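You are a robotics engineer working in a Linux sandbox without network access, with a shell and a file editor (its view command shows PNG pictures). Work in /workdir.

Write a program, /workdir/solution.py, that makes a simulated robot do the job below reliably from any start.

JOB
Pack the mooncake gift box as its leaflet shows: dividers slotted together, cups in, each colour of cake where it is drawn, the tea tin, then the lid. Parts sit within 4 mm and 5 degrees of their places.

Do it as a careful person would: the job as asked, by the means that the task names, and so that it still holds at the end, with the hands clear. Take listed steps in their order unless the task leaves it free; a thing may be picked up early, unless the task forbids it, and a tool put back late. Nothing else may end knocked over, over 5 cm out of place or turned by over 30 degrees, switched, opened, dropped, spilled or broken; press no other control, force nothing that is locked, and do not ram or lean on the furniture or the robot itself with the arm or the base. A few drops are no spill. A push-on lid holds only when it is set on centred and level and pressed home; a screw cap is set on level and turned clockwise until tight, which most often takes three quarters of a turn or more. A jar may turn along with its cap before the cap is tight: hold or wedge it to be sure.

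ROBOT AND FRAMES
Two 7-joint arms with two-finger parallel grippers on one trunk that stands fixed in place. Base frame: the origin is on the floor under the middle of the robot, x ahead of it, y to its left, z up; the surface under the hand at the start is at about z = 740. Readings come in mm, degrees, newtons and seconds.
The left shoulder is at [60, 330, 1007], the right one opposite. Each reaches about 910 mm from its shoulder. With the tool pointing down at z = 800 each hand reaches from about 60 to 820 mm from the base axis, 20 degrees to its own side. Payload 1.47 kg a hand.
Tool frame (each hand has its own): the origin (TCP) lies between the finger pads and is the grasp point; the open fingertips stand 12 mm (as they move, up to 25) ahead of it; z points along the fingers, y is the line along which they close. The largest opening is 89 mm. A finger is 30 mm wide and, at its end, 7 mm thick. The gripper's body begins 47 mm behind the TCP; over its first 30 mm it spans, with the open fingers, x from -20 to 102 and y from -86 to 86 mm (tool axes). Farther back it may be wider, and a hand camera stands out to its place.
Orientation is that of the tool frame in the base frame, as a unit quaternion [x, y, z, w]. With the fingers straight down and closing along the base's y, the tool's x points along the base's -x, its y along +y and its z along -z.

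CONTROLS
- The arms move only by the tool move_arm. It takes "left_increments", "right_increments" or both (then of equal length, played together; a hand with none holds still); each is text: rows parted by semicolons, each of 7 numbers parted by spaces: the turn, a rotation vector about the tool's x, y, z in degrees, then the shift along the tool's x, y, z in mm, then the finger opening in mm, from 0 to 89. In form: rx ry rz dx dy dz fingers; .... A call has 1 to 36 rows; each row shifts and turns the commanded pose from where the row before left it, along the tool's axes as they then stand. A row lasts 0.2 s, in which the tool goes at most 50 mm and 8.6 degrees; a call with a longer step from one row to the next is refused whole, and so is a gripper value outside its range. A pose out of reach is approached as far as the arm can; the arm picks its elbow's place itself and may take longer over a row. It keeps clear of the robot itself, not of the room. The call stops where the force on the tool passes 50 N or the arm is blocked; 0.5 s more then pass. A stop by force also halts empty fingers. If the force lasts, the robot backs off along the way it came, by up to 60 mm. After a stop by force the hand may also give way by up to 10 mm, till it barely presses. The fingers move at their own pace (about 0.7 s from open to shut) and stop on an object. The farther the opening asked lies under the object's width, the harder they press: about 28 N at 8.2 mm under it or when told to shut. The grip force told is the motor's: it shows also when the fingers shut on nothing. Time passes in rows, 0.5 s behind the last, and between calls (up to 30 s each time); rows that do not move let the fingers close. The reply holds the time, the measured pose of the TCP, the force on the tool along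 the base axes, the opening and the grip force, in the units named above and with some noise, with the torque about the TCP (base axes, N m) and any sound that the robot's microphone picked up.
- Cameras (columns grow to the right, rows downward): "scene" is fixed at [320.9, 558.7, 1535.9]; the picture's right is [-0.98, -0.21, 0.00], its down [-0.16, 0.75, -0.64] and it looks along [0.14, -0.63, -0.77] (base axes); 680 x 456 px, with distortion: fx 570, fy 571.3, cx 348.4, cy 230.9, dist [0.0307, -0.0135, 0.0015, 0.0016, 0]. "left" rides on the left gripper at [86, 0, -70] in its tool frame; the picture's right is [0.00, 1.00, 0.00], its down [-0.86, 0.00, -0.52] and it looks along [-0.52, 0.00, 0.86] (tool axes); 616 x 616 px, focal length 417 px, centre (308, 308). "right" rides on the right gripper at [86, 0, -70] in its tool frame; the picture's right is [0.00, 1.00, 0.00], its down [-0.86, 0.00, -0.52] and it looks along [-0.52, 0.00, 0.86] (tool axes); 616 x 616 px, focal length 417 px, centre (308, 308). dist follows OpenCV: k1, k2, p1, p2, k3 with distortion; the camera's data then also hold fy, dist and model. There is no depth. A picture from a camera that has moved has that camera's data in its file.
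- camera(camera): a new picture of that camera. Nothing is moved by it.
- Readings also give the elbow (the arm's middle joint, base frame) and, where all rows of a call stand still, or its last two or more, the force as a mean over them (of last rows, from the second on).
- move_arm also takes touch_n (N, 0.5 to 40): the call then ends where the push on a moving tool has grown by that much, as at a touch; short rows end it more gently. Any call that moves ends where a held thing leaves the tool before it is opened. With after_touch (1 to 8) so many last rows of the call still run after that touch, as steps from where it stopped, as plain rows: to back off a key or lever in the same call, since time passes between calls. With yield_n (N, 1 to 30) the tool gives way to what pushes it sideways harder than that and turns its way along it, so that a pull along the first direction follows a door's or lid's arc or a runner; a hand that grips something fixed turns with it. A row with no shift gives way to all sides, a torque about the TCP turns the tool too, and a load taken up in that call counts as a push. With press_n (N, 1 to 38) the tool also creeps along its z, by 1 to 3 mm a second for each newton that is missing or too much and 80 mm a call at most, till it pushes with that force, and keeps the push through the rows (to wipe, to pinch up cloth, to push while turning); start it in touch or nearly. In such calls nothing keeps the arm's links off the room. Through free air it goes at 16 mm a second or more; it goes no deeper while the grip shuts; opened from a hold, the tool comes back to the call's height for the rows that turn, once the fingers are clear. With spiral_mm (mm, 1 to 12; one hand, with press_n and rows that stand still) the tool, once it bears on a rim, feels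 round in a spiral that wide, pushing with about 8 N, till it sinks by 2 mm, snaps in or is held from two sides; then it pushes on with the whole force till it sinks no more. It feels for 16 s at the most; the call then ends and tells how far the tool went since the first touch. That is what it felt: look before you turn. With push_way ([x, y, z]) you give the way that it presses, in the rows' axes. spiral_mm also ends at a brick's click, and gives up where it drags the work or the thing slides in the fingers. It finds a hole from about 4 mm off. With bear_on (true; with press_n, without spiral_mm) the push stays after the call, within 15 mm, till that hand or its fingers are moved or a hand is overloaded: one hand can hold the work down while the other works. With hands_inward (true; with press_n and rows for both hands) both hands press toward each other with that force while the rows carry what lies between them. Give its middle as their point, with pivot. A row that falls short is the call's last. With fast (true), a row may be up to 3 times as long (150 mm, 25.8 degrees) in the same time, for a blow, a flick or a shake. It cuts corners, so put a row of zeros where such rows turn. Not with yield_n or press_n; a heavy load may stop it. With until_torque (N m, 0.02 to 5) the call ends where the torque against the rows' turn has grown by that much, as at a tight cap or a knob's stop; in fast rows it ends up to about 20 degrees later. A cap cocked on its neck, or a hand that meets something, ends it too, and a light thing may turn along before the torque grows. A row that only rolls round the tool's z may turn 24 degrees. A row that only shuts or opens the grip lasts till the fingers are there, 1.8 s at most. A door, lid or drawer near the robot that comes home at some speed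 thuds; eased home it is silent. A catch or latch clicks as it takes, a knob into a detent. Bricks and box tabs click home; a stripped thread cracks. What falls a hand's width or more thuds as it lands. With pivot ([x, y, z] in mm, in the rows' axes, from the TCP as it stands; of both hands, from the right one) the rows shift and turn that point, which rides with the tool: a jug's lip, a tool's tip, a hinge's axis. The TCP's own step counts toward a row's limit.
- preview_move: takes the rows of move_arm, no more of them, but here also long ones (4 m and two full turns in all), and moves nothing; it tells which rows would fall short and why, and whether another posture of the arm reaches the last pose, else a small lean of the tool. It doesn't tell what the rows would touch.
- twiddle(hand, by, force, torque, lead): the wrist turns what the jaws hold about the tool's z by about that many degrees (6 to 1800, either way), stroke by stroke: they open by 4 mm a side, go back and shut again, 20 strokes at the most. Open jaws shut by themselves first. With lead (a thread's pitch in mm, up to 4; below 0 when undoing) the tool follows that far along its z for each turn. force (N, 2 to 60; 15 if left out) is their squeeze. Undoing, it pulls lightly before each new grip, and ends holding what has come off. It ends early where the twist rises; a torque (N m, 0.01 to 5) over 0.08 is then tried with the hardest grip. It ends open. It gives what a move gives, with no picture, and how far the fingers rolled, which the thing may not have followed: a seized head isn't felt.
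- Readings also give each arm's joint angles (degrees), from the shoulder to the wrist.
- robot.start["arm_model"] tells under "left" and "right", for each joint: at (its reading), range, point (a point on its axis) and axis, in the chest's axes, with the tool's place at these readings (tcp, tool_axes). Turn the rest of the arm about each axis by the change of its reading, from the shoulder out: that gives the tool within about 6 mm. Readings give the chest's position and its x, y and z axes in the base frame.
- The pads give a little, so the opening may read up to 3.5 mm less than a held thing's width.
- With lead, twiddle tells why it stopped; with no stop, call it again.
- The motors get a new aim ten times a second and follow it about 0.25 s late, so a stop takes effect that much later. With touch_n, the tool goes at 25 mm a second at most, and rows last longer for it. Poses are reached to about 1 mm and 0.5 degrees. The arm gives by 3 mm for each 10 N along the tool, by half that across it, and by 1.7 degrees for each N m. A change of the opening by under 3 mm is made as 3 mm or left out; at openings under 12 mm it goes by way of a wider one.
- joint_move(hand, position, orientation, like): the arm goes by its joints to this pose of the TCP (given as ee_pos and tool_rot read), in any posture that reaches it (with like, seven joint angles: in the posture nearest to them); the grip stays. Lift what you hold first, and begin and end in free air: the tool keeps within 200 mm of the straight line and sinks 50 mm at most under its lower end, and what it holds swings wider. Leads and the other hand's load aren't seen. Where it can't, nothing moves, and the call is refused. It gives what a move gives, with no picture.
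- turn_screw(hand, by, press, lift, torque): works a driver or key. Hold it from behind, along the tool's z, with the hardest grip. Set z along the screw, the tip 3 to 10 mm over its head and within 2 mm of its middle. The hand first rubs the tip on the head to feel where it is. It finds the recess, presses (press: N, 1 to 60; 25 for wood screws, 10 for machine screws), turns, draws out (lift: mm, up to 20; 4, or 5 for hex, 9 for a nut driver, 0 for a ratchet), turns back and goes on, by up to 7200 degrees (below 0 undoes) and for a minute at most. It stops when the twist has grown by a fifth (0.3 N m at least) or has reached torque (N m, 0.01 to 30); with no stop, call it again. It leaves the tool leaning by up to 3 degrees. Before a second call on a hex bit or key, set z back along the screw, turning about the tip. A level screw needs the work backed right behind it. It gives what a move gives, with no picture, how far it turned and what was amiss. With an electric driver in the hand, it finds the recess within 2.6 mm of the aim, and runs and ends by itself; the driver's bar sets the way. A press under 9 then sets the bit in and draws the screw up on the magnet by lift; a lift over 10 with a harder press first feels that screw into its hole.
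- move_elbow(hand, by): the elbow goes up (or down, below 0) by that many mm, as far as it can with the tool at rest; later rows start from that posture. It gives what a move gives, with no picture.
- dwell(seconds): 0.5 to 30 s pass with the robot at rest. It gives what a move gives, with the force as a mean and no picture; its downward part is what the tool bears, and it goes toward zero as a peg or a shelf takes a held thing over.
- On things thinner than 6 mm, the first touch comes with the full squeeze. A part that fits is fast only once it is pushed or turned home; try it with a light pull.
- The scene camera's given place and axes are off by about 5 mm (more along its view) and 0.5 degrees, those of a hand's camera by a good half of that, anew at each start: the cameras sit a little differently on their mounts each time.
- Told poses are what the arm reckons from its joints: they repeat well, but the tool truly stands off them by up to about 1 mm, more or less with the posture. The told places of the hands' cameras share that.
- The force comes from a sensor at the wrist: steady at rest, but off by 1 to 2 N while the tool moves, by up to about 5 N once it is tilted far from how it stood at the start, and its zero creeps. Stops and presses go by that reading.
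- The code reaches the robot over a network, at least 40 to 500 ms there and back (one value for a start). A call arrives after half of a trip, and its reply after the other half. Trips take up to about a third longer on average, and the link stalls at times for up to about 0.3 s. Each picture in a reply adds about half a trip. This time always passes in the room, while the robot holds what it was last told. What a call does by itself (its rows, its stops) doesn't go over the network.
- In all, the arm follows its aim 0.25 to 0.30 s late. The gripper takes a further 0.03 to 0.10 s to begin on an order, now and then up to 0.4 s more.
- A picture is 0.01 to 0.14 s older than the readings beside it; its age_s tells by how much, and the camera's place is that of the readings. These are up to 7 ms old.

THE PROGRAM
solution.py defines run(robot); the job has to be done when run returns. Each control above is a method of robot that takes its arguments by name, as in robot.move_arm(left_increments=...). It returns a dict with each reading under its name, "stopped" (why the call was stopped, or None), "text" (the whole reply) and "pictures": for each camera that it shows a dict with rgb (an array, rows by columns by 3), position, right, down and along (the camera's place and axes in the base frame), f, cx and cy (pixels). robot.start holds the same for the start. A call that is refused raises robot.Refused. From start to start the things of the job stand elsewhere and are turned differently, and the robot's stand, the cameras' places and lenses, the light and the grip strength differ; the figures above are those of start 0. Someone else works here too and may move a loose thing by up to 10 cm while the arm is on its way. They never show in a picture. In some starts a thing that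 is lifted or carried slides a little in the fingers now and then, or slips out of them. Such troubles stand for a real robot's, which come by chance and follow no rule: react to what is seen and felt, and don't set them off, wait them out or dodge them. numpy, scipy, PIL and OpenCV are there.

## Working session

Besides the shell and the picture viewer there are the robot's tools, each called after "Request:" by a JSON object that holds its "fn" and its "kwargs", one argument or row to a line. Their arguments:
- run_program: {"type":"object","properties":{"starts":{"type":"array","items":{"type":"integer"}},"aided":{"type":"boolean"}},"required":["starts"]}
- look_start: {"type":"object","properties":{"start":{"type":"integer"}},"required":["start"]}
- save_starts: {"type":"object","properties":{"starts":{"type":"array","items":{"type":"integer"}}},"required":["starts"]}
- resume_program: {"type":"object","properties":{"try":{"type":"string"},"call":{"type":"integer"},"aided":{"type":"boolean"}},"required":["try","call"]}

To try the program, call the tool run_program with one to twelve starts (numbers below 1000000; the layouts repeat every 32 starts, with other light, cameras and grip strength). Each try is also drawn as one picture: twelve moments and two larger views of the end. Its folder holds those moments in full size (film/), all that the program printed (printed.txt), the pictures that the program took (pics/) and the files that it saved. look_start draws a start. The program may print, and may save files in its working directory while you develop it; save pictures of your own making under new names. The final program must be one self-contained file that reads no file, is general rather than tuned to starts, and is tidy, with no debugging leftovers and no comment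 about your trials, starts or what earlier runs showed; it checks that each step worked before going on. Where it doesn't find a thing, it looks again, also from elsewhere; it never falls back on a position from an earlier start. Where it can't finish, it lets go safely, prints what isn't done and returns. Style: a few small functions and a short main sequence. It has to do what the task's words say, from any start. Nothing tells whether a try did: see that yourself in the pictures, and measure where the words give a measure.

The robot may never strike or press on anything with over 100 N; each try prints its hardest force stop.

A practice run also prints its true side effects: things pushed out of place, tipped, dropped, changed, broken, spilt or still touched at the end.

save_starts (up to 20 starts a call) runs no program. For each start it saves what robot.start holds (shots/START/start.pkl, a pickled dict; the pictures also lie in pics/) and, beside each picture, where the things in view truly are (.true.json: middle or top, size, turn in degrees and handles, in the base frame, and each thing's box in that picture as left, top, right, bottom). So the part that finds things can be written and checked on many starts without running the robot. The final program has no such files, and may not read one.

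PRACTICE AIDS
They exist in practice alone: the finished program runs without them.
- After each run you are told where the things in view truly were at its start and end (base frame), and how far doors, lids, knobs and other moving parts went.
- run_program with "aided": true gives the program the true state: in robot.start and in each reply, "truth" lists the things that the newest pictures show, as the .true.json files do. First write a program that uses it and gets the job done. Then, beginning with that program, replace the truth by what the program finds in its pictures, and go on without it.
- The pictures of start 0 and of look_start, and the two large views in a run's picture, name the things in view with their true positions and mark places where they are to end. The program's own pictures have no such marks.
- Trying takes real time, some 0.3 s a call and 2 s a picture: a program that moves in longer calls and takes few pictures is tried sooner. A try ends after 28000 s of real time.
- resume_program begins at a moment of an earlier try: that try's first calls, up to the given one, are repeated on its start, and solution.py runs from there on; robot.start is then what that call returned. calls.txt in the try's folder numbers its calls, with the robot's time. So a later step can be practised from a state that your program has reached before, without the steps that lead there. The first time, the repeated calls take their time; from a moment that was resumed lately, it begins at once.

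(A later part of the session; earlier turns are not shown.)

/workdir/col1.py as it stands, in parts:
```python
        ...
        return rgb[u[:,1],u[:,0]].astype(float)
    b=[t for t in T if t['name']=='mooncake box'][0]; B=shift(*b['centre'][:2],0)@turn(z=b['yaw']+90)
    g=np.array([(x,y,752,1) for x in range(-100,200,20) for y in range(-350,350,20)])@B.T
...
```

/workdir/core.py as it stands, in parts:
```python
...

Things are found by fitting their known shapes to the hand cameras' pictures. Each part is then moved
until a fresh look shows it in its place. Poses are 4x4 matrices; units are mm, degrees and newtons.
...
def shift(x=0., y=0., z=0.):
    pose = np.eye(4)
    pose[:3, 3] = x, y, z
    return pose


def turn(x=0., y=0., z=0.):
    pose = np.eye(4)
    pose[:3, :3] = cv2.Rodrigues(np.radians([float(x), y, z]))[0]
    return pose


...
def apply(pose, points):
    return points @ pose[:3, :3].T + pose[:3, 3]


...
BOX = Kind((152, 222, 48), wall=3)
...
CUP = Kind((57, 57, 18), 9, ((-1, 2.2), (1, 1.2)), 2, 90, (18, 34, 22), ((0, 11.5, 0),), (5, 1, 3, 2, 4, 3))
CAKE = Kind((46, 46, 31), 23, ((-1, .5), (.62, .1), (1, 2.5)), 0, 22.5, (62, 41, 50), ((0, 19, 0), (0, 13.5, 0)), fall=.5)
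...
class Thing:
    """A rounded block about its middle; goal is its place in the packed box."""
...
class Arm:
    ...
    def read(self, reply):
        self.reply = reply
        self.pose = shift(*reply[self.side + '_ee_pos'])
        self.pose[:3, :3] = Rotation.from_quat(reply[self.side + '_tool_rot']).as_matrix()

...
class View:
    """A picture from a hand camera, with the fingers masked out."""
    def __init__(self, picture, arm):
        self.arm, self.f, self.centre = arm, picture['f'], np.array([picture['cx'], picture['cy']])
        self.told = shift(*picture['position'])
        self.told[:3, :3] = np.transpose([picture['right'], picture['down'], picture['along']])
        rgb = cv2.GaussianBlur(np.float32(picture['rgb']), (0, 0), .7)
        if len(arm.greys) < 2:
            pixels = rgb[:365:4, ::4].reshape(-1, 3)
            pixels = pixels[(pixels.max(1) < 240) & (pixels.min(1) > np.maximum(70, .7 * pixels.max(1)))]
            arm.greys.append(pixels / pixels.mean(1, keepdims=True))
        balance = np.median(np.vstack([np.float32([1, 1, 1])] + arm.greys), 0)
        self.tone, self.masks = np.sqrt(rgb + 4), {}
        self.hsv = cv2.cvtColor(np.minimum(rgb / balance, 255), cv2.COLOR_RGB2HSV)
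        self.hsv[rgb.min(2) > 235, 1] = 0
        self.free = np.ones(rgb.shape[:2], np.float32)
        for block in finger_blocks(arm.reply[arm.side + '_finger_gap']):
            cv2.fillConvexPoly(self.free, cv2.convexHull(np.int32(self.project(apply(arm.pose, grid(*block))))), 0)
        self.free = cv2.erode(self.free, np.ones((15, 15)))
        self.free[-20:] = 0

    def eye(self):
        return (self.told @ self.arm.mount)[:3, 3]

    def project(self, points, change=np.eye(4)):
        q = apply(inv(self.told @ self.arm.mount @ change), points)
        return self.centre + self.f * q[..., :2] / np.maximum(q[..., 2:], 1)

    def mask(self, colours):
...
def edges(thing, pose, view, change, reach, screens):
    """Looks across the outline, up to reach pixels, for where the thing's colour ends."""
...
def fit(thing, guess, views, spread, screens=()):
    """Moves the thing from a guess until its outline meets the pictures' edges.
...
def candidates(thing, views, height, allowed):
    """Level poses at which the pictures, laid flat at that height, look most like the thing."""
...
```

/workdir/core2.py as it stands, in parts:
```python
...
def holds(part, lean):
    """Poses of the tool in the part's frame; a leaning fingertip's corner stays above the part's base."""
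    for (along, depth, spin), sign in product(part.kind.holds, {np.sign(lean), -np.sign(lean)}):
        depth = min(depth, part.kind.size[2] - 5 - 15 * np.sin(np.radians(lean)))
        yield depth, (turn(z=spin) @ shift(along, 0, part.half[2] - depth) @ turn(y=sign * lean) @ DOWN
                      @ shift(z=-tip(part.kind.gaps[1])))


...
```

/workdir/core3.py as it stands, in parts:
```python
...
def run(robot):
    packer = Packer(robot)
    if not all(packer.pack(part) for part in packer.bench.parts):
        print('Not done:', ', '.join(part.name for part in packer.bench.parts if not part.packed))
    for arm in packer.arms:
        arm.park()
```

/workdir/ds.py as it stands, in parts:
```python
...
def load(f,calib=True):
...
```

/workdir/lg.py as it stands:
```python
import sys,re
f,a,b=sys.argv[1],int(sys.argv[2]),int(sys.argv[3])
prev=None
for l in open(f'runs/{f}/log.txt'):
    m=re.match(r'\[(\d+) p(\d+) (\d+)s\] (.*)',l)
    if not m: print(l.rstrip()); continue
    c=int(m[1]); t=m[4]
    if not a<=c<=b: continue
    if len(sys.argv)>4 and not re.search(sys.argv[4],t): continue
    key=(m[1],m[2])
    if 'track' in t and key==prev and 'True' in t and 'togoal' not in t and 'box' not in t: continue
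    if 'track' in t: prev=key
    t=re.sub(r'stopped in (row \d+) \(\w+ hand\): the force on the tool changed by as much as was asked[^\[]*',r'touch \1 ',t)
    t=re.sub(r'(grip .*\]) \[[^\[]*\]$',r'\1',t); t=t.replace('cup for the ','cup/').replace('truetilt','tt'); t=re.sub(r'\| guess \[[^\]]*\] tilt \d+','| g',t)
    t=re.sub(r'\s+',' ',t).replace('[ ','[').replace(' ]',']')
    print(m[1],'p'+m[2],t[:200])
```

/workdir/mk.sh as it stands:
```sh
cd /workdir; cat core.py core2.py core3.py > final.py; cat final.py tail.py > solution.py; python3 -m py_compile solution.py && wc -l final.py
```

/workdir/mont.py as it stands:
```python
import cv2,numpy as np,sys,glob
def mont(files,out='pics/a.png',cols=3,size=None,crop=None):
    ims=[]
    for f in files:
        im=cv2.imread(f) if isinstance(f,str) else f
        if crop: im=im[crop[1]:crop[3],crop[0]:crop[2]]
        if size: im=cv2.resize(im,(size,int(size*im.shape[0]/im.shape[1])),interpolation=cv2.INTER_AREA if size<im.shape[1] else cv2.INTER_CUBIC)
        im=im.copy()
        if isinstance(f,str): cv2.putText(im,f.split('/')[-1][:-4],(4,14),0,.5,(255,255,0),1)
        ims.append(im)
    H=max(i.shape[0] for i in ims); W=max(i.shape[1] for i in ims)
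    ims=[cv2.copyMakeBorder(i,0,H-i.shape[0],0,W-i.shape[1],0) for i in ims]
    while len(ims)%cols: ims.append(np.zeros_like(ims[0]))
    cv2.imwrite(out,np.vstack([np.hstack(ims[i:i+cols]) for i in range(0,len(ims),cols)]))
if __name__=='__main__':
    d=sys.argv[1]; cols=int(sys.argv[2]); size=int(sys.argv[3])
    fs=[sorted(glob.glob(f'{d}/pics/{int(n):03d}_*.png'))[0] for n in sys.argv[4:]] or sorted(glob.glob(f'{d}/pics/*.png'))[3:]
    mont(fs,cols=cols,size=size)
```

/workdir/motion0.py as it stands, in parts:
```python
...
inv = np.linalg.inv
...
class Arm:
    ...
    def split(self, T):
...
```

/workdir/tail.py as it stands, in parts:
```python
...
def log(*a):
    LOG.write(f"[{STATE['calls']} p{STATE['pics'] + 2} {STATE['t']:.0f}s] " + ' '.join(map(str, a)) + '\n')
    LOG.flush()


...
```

```bash
cd /workdir && cat > rp.py <<'E'
"""Rebuilds the views of a recorded run."""
import pickle,glob,sys,time,re
exec(open('core.py').read()+open('core2.py').read()+open('core3.py').read())
from mont import mont
np.set_printoptions(suppress=True,precision=1,linewidth=200)
class FA:
    def __init__(s,side): s.side=side; s.mount=np.eye(4); s.doubt=0.; s.greys=[]
def tpose(r,side):
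    P=shift(*r[side+'_ee_pos']); P[:3,:3]=Rotation.from_quat(r[side+'_tool_rot']).as_matrix(); return P
class Run:
    def __init__(s,name):
        s.name=name; s.rec=pickle.load(open(f'runs/{name}/rec.pkl','rb')); s.A={k:FA(k) for k in ('left','right')}; s.pics={}; s.cache={}
        n=2; last=s.rec[0][2]
        for i,(nm,a,r) in enumerate(s.rec):
            if nm=='camera': n+=1; s.pics[n]=(i,a['camera'],r,last)
            else: last=r
        s.files=sorted(glob.glob(f'runs/{name}/pics/*.png'))
        s.log=open(f'runs/{name}/log.txt').read()
        for side,ns in (('left',(3,4)),('right',(5,6))):
            for n in ns: s.view(n)
        for m in re.finditer(r'p(\d+) \d+s\]   calib \S+ \[(.*?)\] \[(.*?)\]',s.log):
            s.A[s.pics[int(m[1])][1]].mount=shift(*map(float,m[2].split()))@turn(*map(float,m[3].split()))
        T=[t for n in (3,4,5,6,7,8,9) for t in s.pics[n][2].get('truth') or [] if t['name']=='mooncake box']
        if T:
            B=shift(*T[0]['centre'])@turn(z=T[0]['yaw']+90)
            for a in s.A.values():
                ns=[n for n in range(7,13) if s.pics[n][1]==a.side]; a.mount=np.eye(4); a.doubt=6
                a.mount=fit(Thing('b',BOX,'red'),B,[s.view(n) for n in ns],(10,10,0,0,0,5,3,3,3,.3,.3,.3)).mount; a.doubt=0
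    def view(s,n):
        if n not in s.cache:
            i,side,r,last=s.pics[n]; a=s.A[side]; a.pose=tpose(last,side); a.reply=last
            rgb=cv2.imread(s.files[n])[...,::-1]
            v=View({**r['pictures'][side],'rgb':rgb},a); v.raw=rgb; v.tool=a.pose; v.truth=r.get('truth'); v.gap=last[side+'_finger_gap']
            if len(s.cache)>14: s.cache.pop(next(iter(s.cache)))
            s.cache[n]=v
        return s.cache[n]
def draw(v,thing,pose,reach=None,screens=(),gamma=.6):
    im=np.uint8(255*(v.raw[...,::-1]/255.)**gamma).copy()
    im[(v.free>0)!=(cv2.erode(v.free,np.ones((3,3)))>0)]=(255,0,255)
    if thing is not None:
        e=edges(thing,pose,v,np.eye(4),reach or 10,screens)
        for p,q,t,w in zip(v.project(apply(pose,e.points)),e.pixels,e.trust,e.weight):
            cv2.circle(im,tuple(np.int32(p*16)),24,(0,255,255) if w else (128,128,128),-1,16,4)
            if t>.05: cv2.circle(im,tuple(np.int32(q*16)),24,(0,int(100+155*t),0),-1,16,4)
    return im
def tp(t,kind=None): return shift(*t['centre'])@turn(z=t['yaw'])
E
cat > t10.py <<'E'
from rp import *
ims=[]
for name,n in (('011_start1',57),('011_start2',45),('011_start2',35),('011_start1',30)):
    R=Run(name); v=R.view(n); print(R.files[n]); c=Thing('c',CUP,'black')
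    P=v.tool@inv(next(holds(c,0))[1]); ims.append(draw(v,c,P,14,gamma=.45))
mont(ims,cols=2,size=800)
E
python3 t10.py; grep -n -i -B2 -A12 "cup" col1.py | head -80
```

```text
runs/011_start1/pics/251_right.png
runs/011_start2/pics/221_right.png
runs/011_start2/pics/174_right.png
runs/011_start1/pics/133_right.png
42-            S['tin']+=list(samp(top+np.array([(x,y,0) for x in (-10,10) for y in (-10,10)]))*k)
43-            if dist>120: S['tin side']+=list(samp(c+v*26+[[0,0,0],[0,0,-8]])*k)
44:        elif t['name']=='cake cup':
45:            A=shift(*c)@turn(z=t['yaw']); S['cup']+=list(samp((np.array([(x,y,2,1) for x in (-22,0,22) for y in (-22,0,22) if x or y])@A.T)[:,:3])*k)
46-        elif 'divider' in t['name']:
47-            if abs(pic['position'][0]-c[0])>120: S['divider']+=list(samp(c+[[0,20,3],[0,-20,3]])*k)
48-        elif t['name']=='mooncake box': S['box']+=list(samp(c+np.array([(x,y,12) for x in (-60,0,60) for y in (-90,0,90)]))*k)
49-for n,v in sorted(S.items()):
50-    h=cv2.cvtColor(np.float32([v]),cv2.COLOR_RGB2HSV)[0]; h[:,0]=np.where(h[:,0]>300,h[:,0]-360,h[:,0]); h[:,1]*=100
51-    print('%-12s %5d'%(n,len(v)),*[a+str(np.percentile(h[:,i],[1,10,50,90,99]).round().astype(int)) for i,a in enumerate('HSV')])
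```

View /workdir/pics/a.png

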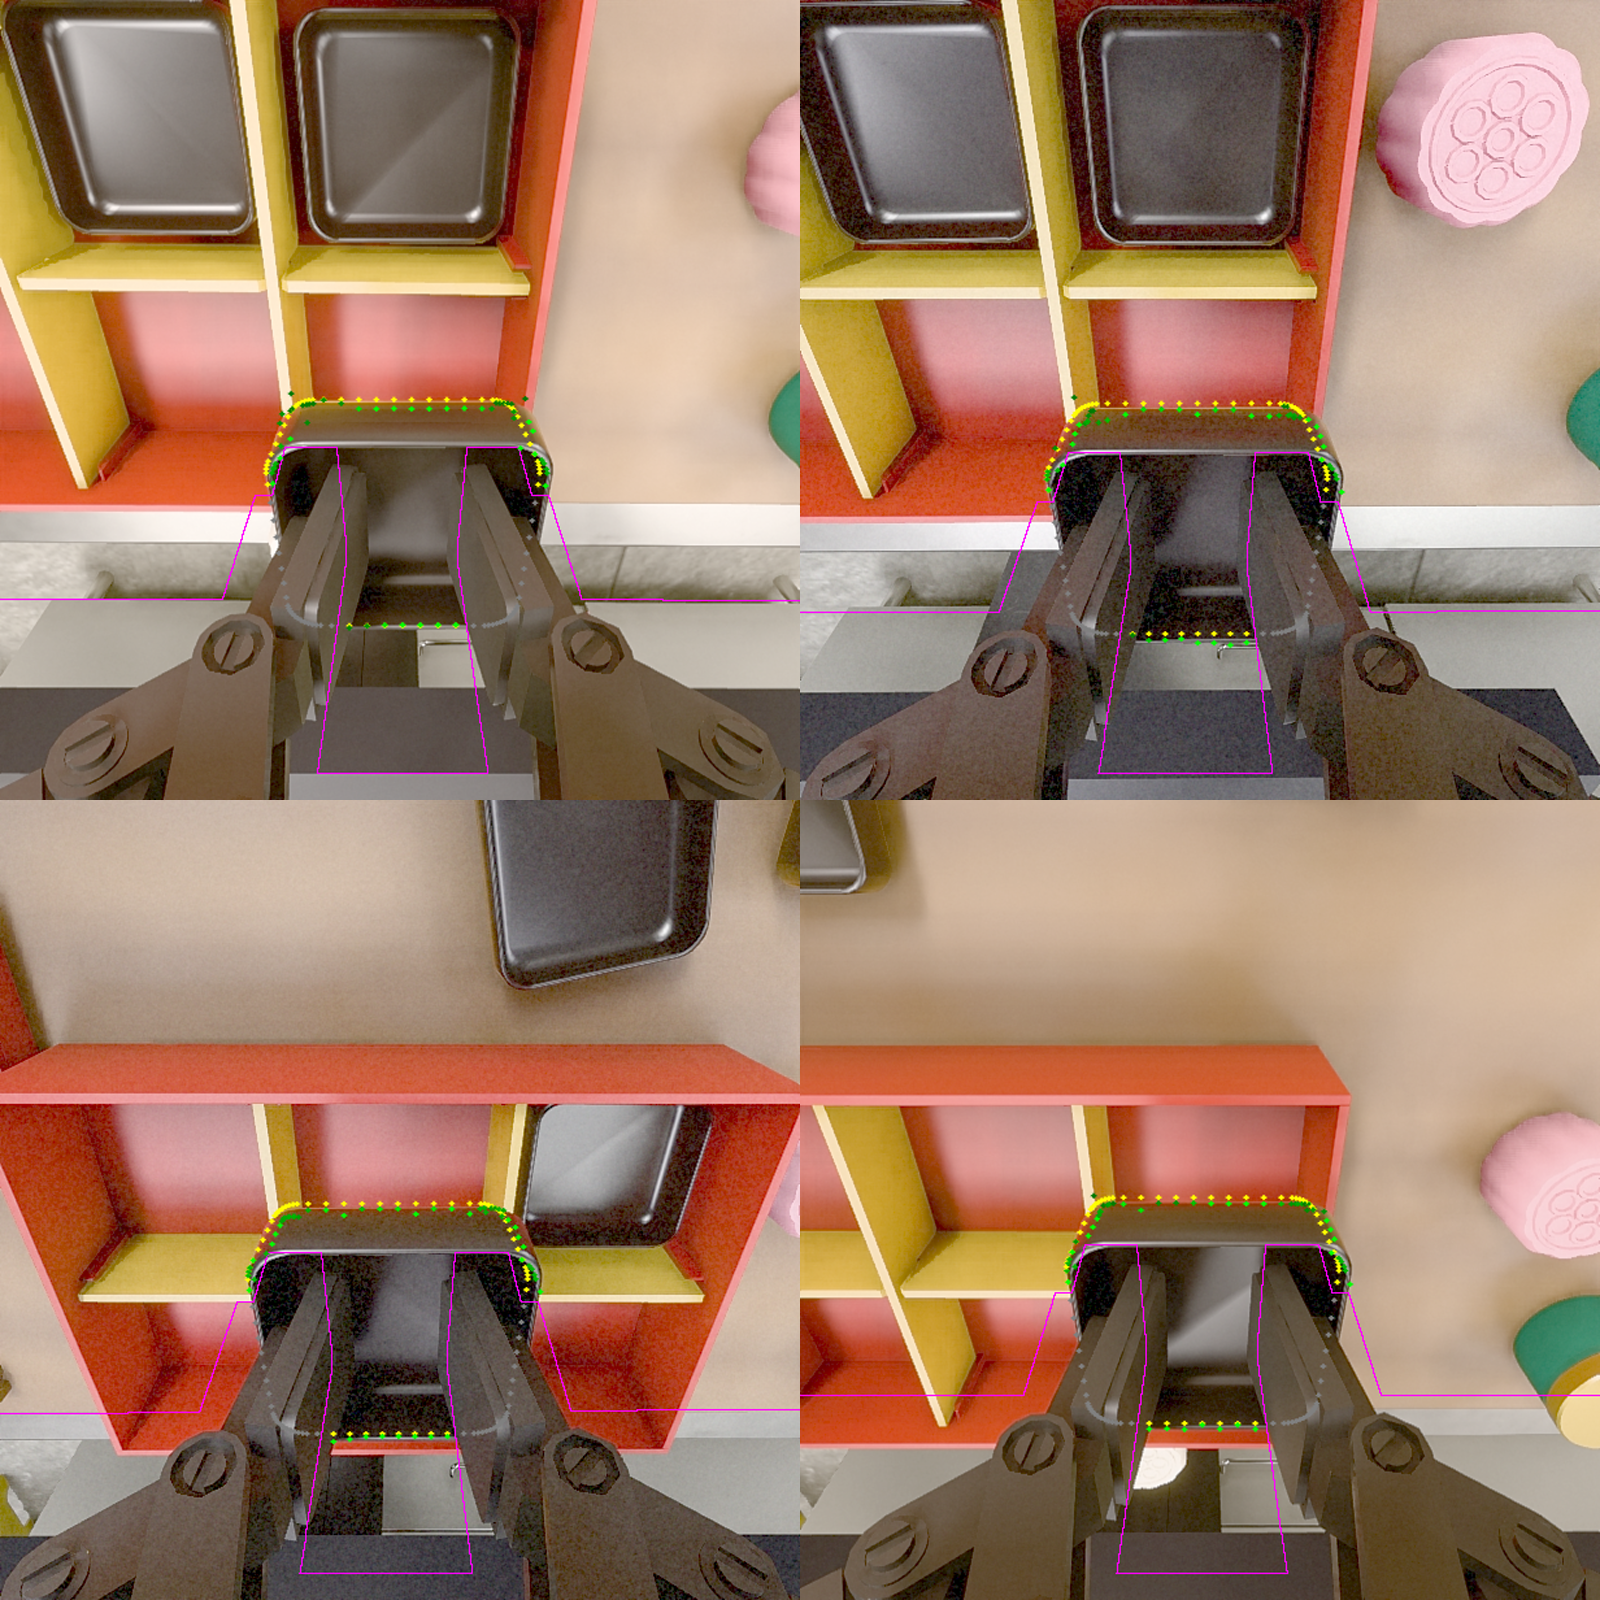

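```bash
cd /workdir && for r in 011_start0 011_start11; do echo == $r; python3 lg.py $r 0 900 'held|left the tool' | sed 's/\] \[[^]]*\] tilt [0-9]*/]/' | cut -c1-170 | head -16; done; python3 lg.py 011_start0 280 345 | head -24;  python3 lg.py 011_start11 290 420 'pink|stop|TROUBLE|grip'| head -30
```

```text
== 011_start0
38 p15  held long divider 0.96 moved [-0.2 -0.1 0.] [0. 0. 0.2] ERR [0.4 -1.4 0.8] tt 1 dyaw -0.2 | g ERR [0.2 -1.2 0.7] tt 1 dyaw -0.4
63 p20  held short divider 0.91 moved [-0.3 -0.1 0.] [0. 0. 0.1] ERR [-1.4 -0.5 0.7] tt 0 dyaw -0.2 | g ERR [-1.1 -0.4 0.6] tt 0 dyaw -0.3
89 p25  held short divider 0.87 moved [-0.2 -0.1 0.] [0. 0. 0.1] ERR [-1.1 -1.1 -0.2] tt 0 dyaw -0.4 | g ERR [-0.9 -1. -0.2] tt 0 dyaw -0.5
114 p30  held cup/yellow cake 0.81 moved [0.7 0.2 1.3] [0.4 0.2 -0.] ERR [1.5 -0.5 0.8] tt 0 dyaw 0.2 | g ERR [2.2 -0.3 -0.5] tt 0 dyaw 0.2
206 p55  held cup/pink cake 0.61 moved [0.3 0.2 -0.1] [0.1 1.6 0.1] ERR [2.3 -0.1 1.9] tt 0 dyaw 0.5 | g ERR [2.6 0.2 2.] tt 0 dyaw 0.4
227 p60  held cup/green cake 0.81 moved [0. 0.7 0.8] [-0.4 0.8 -0.3] ERR [1. -0.2 0.3] tt 0 dyaw -0.3 | g ERR [1. 0.5 -0.4] tt 0 dyaw 0.0
251 p65  held cup/white cake 0.74 moved [1.1 0.8 0.5] [-0.2 1. -0.6] ERR [0.8 -0.4 0.8] tt 0 dyaw -0.6 | g ERR [1.9 0.4 0.3] tt 0 dyaw 0.0
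291 p76  held cup/purple cake 0.57 moved [0.9 0.2 0.8] [-0.2 2.7 -0.] ERR [-0.7 0.1 -0.2] tt 0 dyaw -0.2 | g ERR [0.1 0.3 -0.9] tt 0 dyaw -0.2
316 p81  held yellow cake 0.69 moved [1.1 0.2 -0.9] [0.1 -1.4 -0.] ERR [0.7 0.5 -0.] tt 0 | g ERR [1.5 -0.1 0.8] tt 0
348 p88  held yellow cake 0.83 moved [0.4 -0.1 -0.9] [-0. -1.1 0.] ERR [1.2 0.2 -0.2] tt 0 | g ERR [0.8 -0. 0.6] tt 0
379 p95  held yellow cake 0.65 moved [0.3 0.1 -0.1] [0.1 -1. -0.] ERR [0.5 0.4 -0.3] tt 0 | g ERR [0.8 0.3 -0.2] tt 0
412 p102  held yellow cake 0.63 moved [0.4 0.2 -0.9] [0.1 -0.7 -0.] ERR [0.3 0.7 0.2] tt 0 | g ERR [0.7 0.6 1.] tt 0
441 p109  held yellow cake 0.84 moved [0.8 -0. -0.9] [-0. -1.4 -0.] ERR [1.3 0.8 -0.9] tt 0 | g ERR [0.8 0.3 0.] tt 0
475 p116  held yellow cake 0.65 moved [0.5 0. -1.5] [0. -1. 0.] ERR [0.1 0.5 -0.2] tt 0 | g ERR [0.5 0.2 1.3] tt 0
506 p123  held yellow cake 0.66 moved [0.1 0.1 0.1] [0.1 -0.9 -0.] ERR [0.6 0. 0.2] tt 1 | g ERR [0.7 0.1 0.1] tt 1
538 p130  held yellow cake 0.83 moved [0.4 -0.1 0.3] [-0.1 -1. -0.] ERR [1.1 1. 0.1] tt 0 | g ERR [0.7 0.8 -0.3] tt 0
== 011_start11
39 p15  held long divider 0.96 moved [-0.1 0. 0.] [-0. 0. -0.] ERR [-0.2 -0.5 -0.4] tt 0 dyaw 0.3 | g ERR [-0.2 -0.5 -0.4] tt 0 dyaw 0.3
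61 p20  held short divider 0.86 moved [-0.1 -0. 0.] [0. 0. 0.] ERR [0.4 -0. 0.1] tt 1 dyaw -0.1 | g ERR [0.3 -0. 0.1] tt 1 dyaw -0.2
82 p25  held short divider 0.89 moved [-0.8 -0.1 0.] [-0. 0. 0.1] ERR [0.5 0.5 0.6] tt 0 dyaw -0.1 | g ERR [-0.2 0.5 0.5] tt 0 dyaw -0.2
107 p30  held cup/yellow cake 0.80 moved [-1. 0.1 0.6] [0.3 0.9 -0.1] ERR [0. -0.4 0.8] tt 0 dyaw 0.4 | g ERR [-1. -0.3 0.3] tt 0 dyaw 0.5
131 p35  held cup/pink cake 0.57 moved [0.8 0.2 1.] [0.1 1.3 -0.4] ERR [-0.7 0.5 0.6] tt 0 dyaw -0.5 | g ERR [0.1 0.7 -0.3] tt 0 dyaw -0.2
174 p46  held cup/green cake 0.55 moved [3.2 -0.1 0.6] [0. 0.6 0.1] ERR [-0. -0. 1.1] tt 0 dyaw 0.9 | g ERR [3.2 -0.4 0.5] tt 0 dyaw 0.8
214 p57  held cup/white cake 0.80 moved [2.3 -0.3 3.7] [0.1 -2.2 -0.4] ERR [0.5 0.5 4.6] tt 1 dyaw 0.4 | g ERR [2.8 -0.1 0.9] tt 1 dyaw 0.8
237 p62  held cup/purple cake 0.55 moved [0.7 0.1 1.3] [0. -0.2 -0.2] ERR [-0. 1.6 2.9] tt 4 dyaw -1.3 | g ERR [0.7 1.6 1.5] tt 4 dyaw -1.1
259 p67  held yellow cake 0.83 moved [0.5 0. -0.2] [0. -1.4 -0.] ERR [-1.2 0. -0.6] tt 0 | g ERR [-0.8 0.4 -0.5] tt 0
281 p72  held yellow cake 0.81 moved [0.8 -0.1 -2.3] [-0.1 -1.2 -0.] ERR [-0.3 0.2 -0.] tt 1 | g ERR [0.4 0.6 2.2] tt 1
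306 p77  held yellow cake 0.80 moved [1.1 -0.2 -2.5] [-0.1 -1.9 0.] ERR [-0.9 -0.2 -0.4] tt 2 | g ERR [0.1 0.3 2.1] tt 2
327 p82  held yellow cake 0.83 moved [1.4 -0.1 -2.] [-0. -1.4 0.] ERR [-0.5 -0.3 0.3] tt 1 | g ERR [0.6 0.5 2.2] tt 1
352 p87  held pink cake 0.71 moved [0.6 -0.2 -1.4] [-0.2 -0.1 0.] ERR [0.1 0.5 0.6] tt 2 | g ERR [-0.2 1.1 2.] tt 2
383 p96  held pink cake 0.72 moved [0.7 -0.2 -1.8] [-0.1 -0.9 0.] ERR [-0.1 -0.3 0.4] tt 3 | g ERR [-0.4 0.4 2.2] tt 3
447 p119  held pink cake 0.78 moved [0.5 -0.3 -1.6] [-0.2 1.3 0.] ERR [-1.1 1.1 -1.5] tt 9 | g ERR [-1. 0.5 0.] tt 9
280 p73  track box True 0.80/0.70 [490.2 -80.6 776.] tilt 0
280 p73  track cup/white cake True 0.75/0.56 [452. -154. 765.] tilt 0 ERR [0. -1. 0.] tt 0 dyaw -0.8 togoal [-0.7 -0.5 0.]
280 p73 PACKED cup/white cake
284 p75  track cup/purple cake True 0.71/0.66 [588.9 -431.2 761.] tilt 0 ERR [0.9 -1.2 0.] tt 0 dyaw -0.6
284 p75 PLAN cup/purple cake right lean 0 [-10.9 100.3 463.1] [39.3 140.5 433.2] to [453.1 -7.5 765.]
288 p75  grip 34: 34.3 0.1 [588.9 -431.2 782.4] [-0.4, -0.2, -0.9]
291 p76  held cup/purple cake 0.57 moved [0.9 0.2 0.8] [-0.2 2.7 -0.] [451.3 -7.9 842.8] tilt 3 ERR [-0.7 0.1 -0.2] tt 0 dyaw -0.2 | g ERR [0.1 0.3 -0.9] tt 0 dyaw -0.2
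291 p76  track box True 0.73/0.73 [489.2 -79.9 776.] tilt 0 ERR [1.2 0.1 0.] tt 0 dyaw 0.2
296 p76  stop: touch row 21 [453.6, -7.5, 785.9] [-0.4, -0.5, 0.0]
297 p76  grip 22: 22.1 0.1 [453.7 -7.5 786.3] [-0.2, -0.3, 0.4]
302 p78  track cup/purple cake True 0.52/0.37 [453.3 -8. 765.] tilt 0 ERR [1.3 -0. 0.] tt 0 dyaw -0.1 togoal [1.5 -1. 0.]
302 p78 PACKED cup/purple cake
306 p80  track yellow cake True 0.85/0.88 [560.5 -333.2 767.5] tilt 0 ERR [0.5 -0.2 0.5] tt 0
306 p80 PLAN yellow cake right lean 0 [-0.4 180.4 425.8] [20.8 114.4 424.9] to [526.7 -152.8 774.]
313 p80  grip 41: 43.2 4.5 [561.2 -333.7 793.1] [-0.2, -1.0, 0.0]
316 p81  held yellow cake 0.69 moved [1.1 0.2 -0.9] [0.1 -1.4 -0.] [525.7 -152.5 850.] tilt 1 ERR [0.7 0.5 -0.] tt 0 | g ERR [1.5 -0.1 0.8] tt 0
316 p81  track box True 0.61/0.61 [489.7 -72.5 776.] tilt 0 ERR [1.7 7.5 0.] tt 0 dyaw 0.0
321 p81  stop: touch row 15 [527.0, -144.9, 816.9] [0.3, -0.3, -0.3]
321 p81 TROUBLE the yellow cake does not go down
323 p81  stop: touch row 31 [561.1, -333.8, 793.2] [-0.1, -0.1, -0.1]
324 p81  grip 50: 49.5 0.0 [561.1 -333.8 793.1] [-0.4, 0.0, -0.4]
336 p85  track box True 0.82/0.82 [490.5 -81.1 776.] tilt 0
340 p87  track yellow cake True 0.84/0.88 [559.9 -334.2 767.5] tilt 0 ERR [0.9 -0.2 0.5] tt 0
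340 p87 PLAN yellow cake right lean 0 [-0.5 90.5 425.2] [20.6 24.5 425.6] to [527.9 -154. 774.]
303 p76  grip 41: 43.0 4.7 [619.3 -232.8 803.2] [-0.1, 0.2, 0.1]
310 p77  stop: touch row 20 [618.9, -234.0, 803.3] [-0.1, 0.1, 0.5]
311 p77  grip 50: 49.7 0.1 [617.9 -233.8 803.4] [-0.1, 0.1, -0.3]
324 p81  grip 41: 43.0 5.7 [620.1 -233.6 802.6] [0.0, 0.1, 0.3]
332 p82  stop: touch row 19 [618.5, -233.5, 802.9] [-0.2, 0.1, 0.6]
333 p82  grip 50: 49.7 0.0 [618.5 -233.5 802.9] [-0.2, 0.1, 0.0]
342 p86  track pink cake True 0.86/0.87 [445.3 -313.9 764.2] tilt 27 ERR [-0.7 0.1 1.2] tt 26
342 p86 PLAN pink cake right lean 7 [10.5 212.6 220.7] [19.7 290.1 503.1] to [625.2 -160.8 774.]
349 p86  grip 41: 43.0 5.8 [436.3 -311. 787.6] [-0.1, 0.0, 0.8]
352 p87  held pink cake 0.71 moved [0.6 -0.2 -1.4] [-0.2 -0.1 0.] [626.1 -161.5 850.6] tilt 1 ERR [0.1 0.5 0.6] tt 2 | g ERR [-0.2 1.1 2.] tt 2
356 p87  grip 50: 49.7 0.0 [622.5 -157.3 800.2] [-0.1, 0.0, -0.2]
361 p89  track pink cake True 0.71/0.78 [625.3 -159.2 776.4] tilt 8 ERR [0.3 -0.2 1.4] tt 0 togoal [0.2 1.1 2.9]
365 p91  track pink cake True 0.72/0.74 [626.2 -159.8 776.1] tilt 20 ERR [1.2 -0.8 1.1] tt 0 togoal [1. 0.6 2.6]
369 p93  track pink cake True 0.57/0.59 [626.7 -158.7 773.5] tilt 0 ERR [1.7 0.3 -1.5] tt 0 togoal [1.4 1.7 0.]
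373 p95  track pink cake True 0.73/0.71 [624.7 -158.8 777.1] tilt 3 ERR [-0.3 0.2 2.1] tt 0 togoal [-0.5 1.5 3.6]
373 p95 PLAN pink cake right lean 0 [15.6 295.3 514.7] [16.7 292.9 515.5] to [625.1 -160.3 774.]
380 p95  grip 41: 43.0 4.7 [625.1 -160.3 802.8] [0.1, 0.1, 0.5]
383 p96  held pink cake 0.72 moved [0.7 -0.2 -1.8] [-0.1 -0.9 0.] [625.9 -161.3 849.4] tilt 1 ERR [-0.1 -0.3 0.4] tt 3 | g ERR [-0.4 0.4 2.2] tt 3
385 p96  stop: touch row 20 [625.2, -159.6, 803.0] [0.1, -0.1, 0.4]
386 p96  grip 50: 49.7 0.1 [624. -159.7 803.] [0.0, -0.1, 0.0]
391 p98  track pink cake True 0.77/0.76 [625.2 -159.2 777.] tilt 8 ERR [0.2 -0.2 2.] tt 0 togoal [0. 1.1 3.5]
395 p100  track pink cake True 0.72/0.72 [625.7 -159.3 776.4] tilt 13 ERR [0.7 -0.3 1.4] tt 0 togoal [0.5 1. 2.9]
395 p100 PLAN pink cake right lean 0 [21.4 288.1 474.1] [16.7 292.8 515.5] to [625.1 -160.3 774.]
397 p100  stop: touch row 15 [616.8, -154.1, 819.8] [0.1, 0.8, 1.2]
398 p100 TROUBLE the hand met something on its way to the pink cake
409 p104  track pink cake True 0.68/0.77 [624.7 -157.5 773.5] tilt 0 ERR [-0.3 1.5 -1.5] tt 0 togoal [-0.2 2.8 0.]
413 p106  track pink cake True 0.67/0.57 [624.2 -159.3 776.3] tilt 7 ERR [-0.8 -0.3 1.3] tt 0 togoal [-0.6 1. 2.8]
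417 p108  track pink cake True 0.66/0.54 [624.1 -159.1 776.2] tilt 10 ERR [-0.9 -0.1 1.2] tt 0 togoal [-0.7 1.1 2.7]
```

```bash
cd /workdir && cat > t10.py <<'E'
from rp import *
ims=[]
R=Run('011_start0')
for n in (81,88):
    v=R.view(n); t=[t for t in v.truth if t['name']=='mooncake box'][0]; P=shift(*t['centre'])@turn(z=t['yaw']+90)
    b=Thing('b',BOX,'red'); ims.append(draw(v,b,P,22,gamma=.7)); f=fit(b,P,[v],(10,10,0,0,0,0)); print(f.score,f.pose[:3,3]-P[:3,3])
R=Run('011_start2')
for n in (55,57):
    v=R.view(n); t=min(v.truth,key=lambda t:norm(np.array(t['centre'][:2])-[575,-173])+99*(t['name']!='mooncake'))
    ims.append(draw(v,Thing('c',CAKE,'yellow'),tp(t),12,gamma=.8))
mont(ims,cols=2,size=750)
E
python3 t10.py
```

```text
0.6140053576469368 [1.7 7.5 0. ]
0.591263302777641 [0.8 7.2 0. ]
```

View /workdir/pics/a.png

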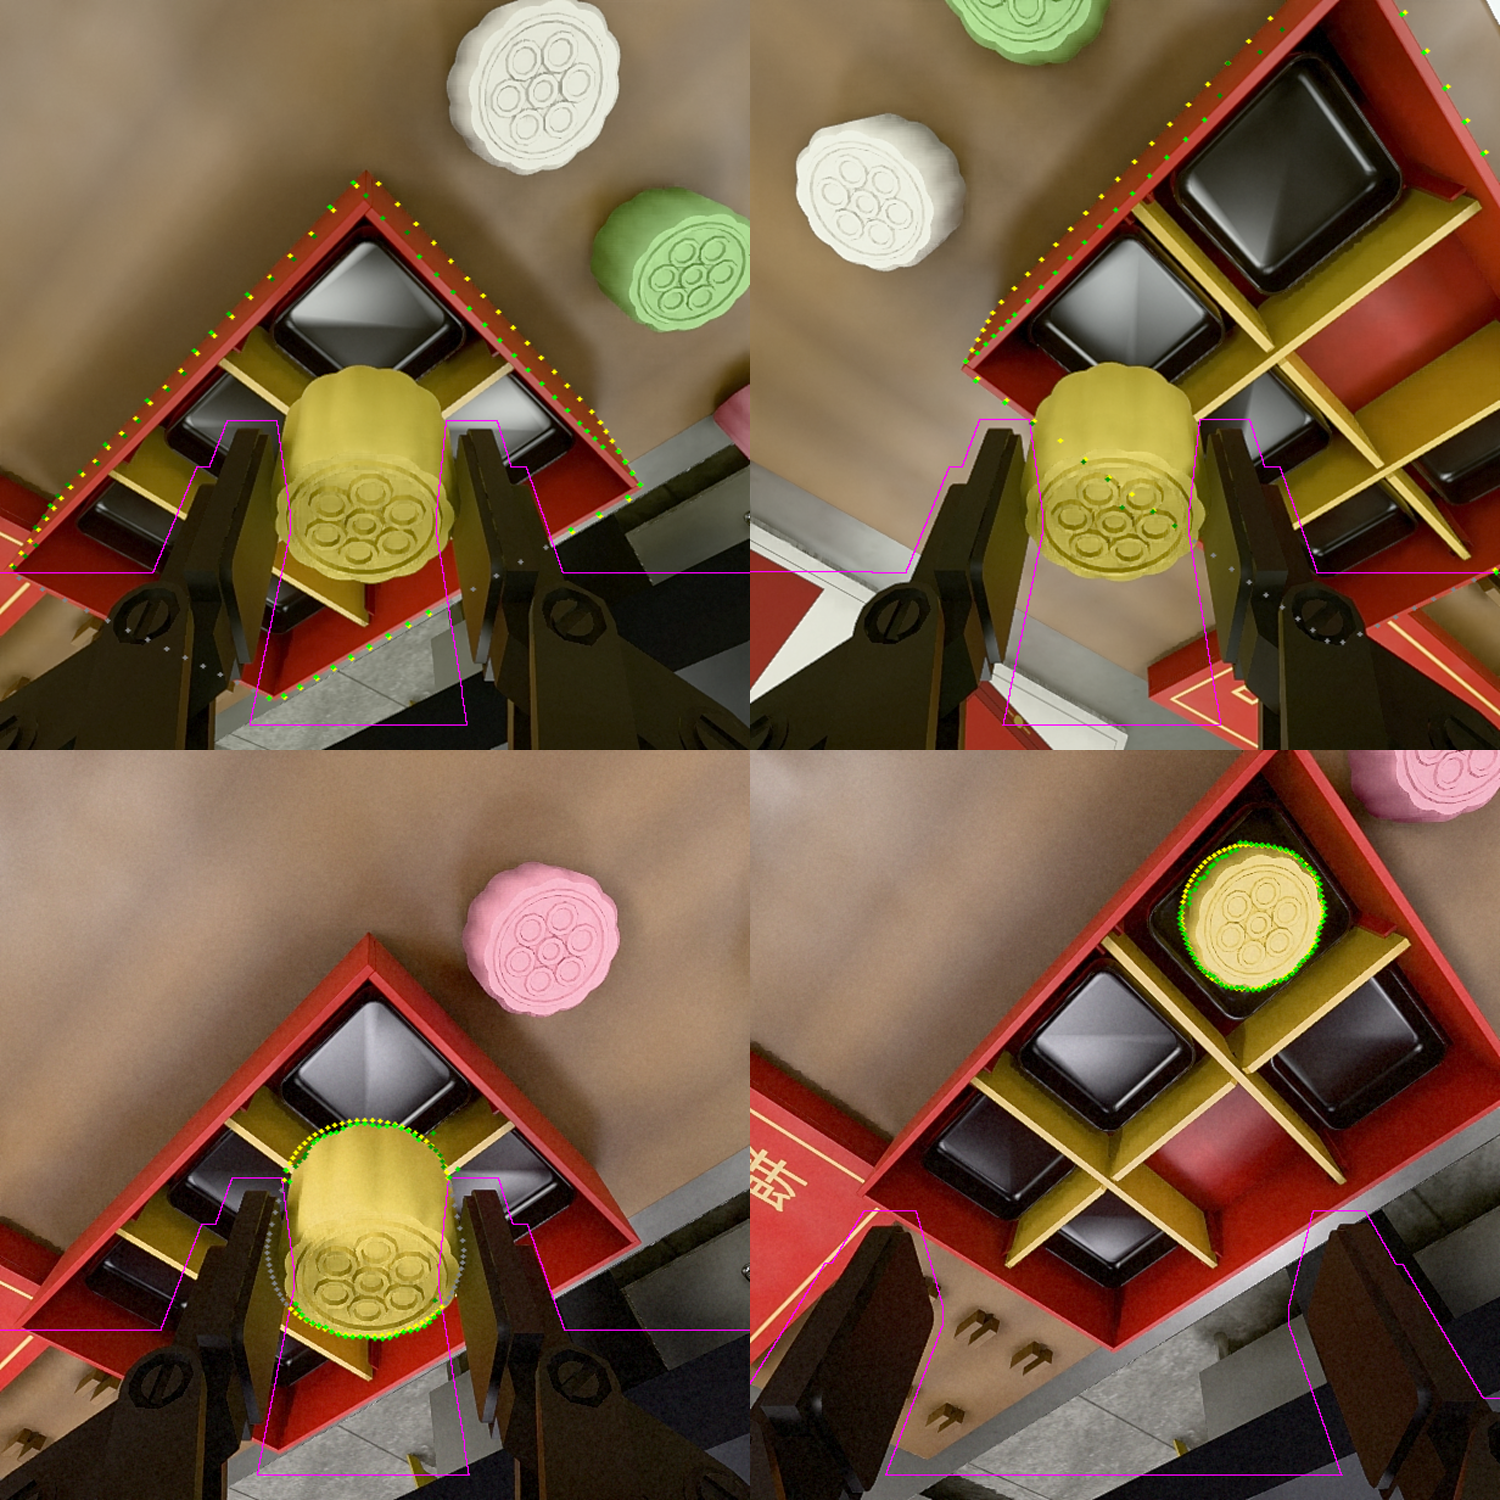

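```bash
cd /workdir && cat > t10.py <<'E'
from rp import *
ims=[]
for name,c,ns in (('011_start2',(762,-355,767.5),(5,6,62,63)),('011_start1',(431,-33,767.5),(3,5,41,43))):
  R=Run(name)
  for n in ns:
    v=R.view(n); th=Thing('c',CAKE,'white'); im=draw(v,th,shift(*c),3,gamma=1); u=np.int32(v.project(np.array([c]))[0]).clip(60,555)
    cr=lambda im: im[u[1]-60:u[1]+60,u[0]-60:u[0]+60]
    m=np.uint8(np.dstack([v.mask(('white',))*255]*3))
    ims.append(np.vstack([cv2.resize(cr(x),(360,360),interpolation=cv2.INTER_CUBIC) for x in (v.raw[...,::-1],m)]))
  print([ (p[:3,3]) for p in islice(candidates(th,[R.view(n) for n in (3,4,5,6)],767.5,lambda p:1),8)])
mont(ims,cols=4)
E
python3 t10.py
```

```text
[array([910. , 508. , 767.5]), array([798. , 536. , 767.5]), array([998. ,  52. , 767.5]), array([998. , 152. , 767.5]), array([ 242. , -556. ,  767.5]), array([998. , -64. , 767.5]), array([878. , 320. , 767.5]), array([898. , 460. , 767.5])]
[array([914. , 528. , 767.5]), array([ 234. , -344. ,  767.5]), array([ 234. , -580. ,  767.5]), array([ 910. , -576. ,  767.5]), array([298. , 504. , 767.5]), array([998. ,   8. , 767.5]), array([930. , 296. , 767.5]), array([ 922. , -132. ,  767.5])]
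```

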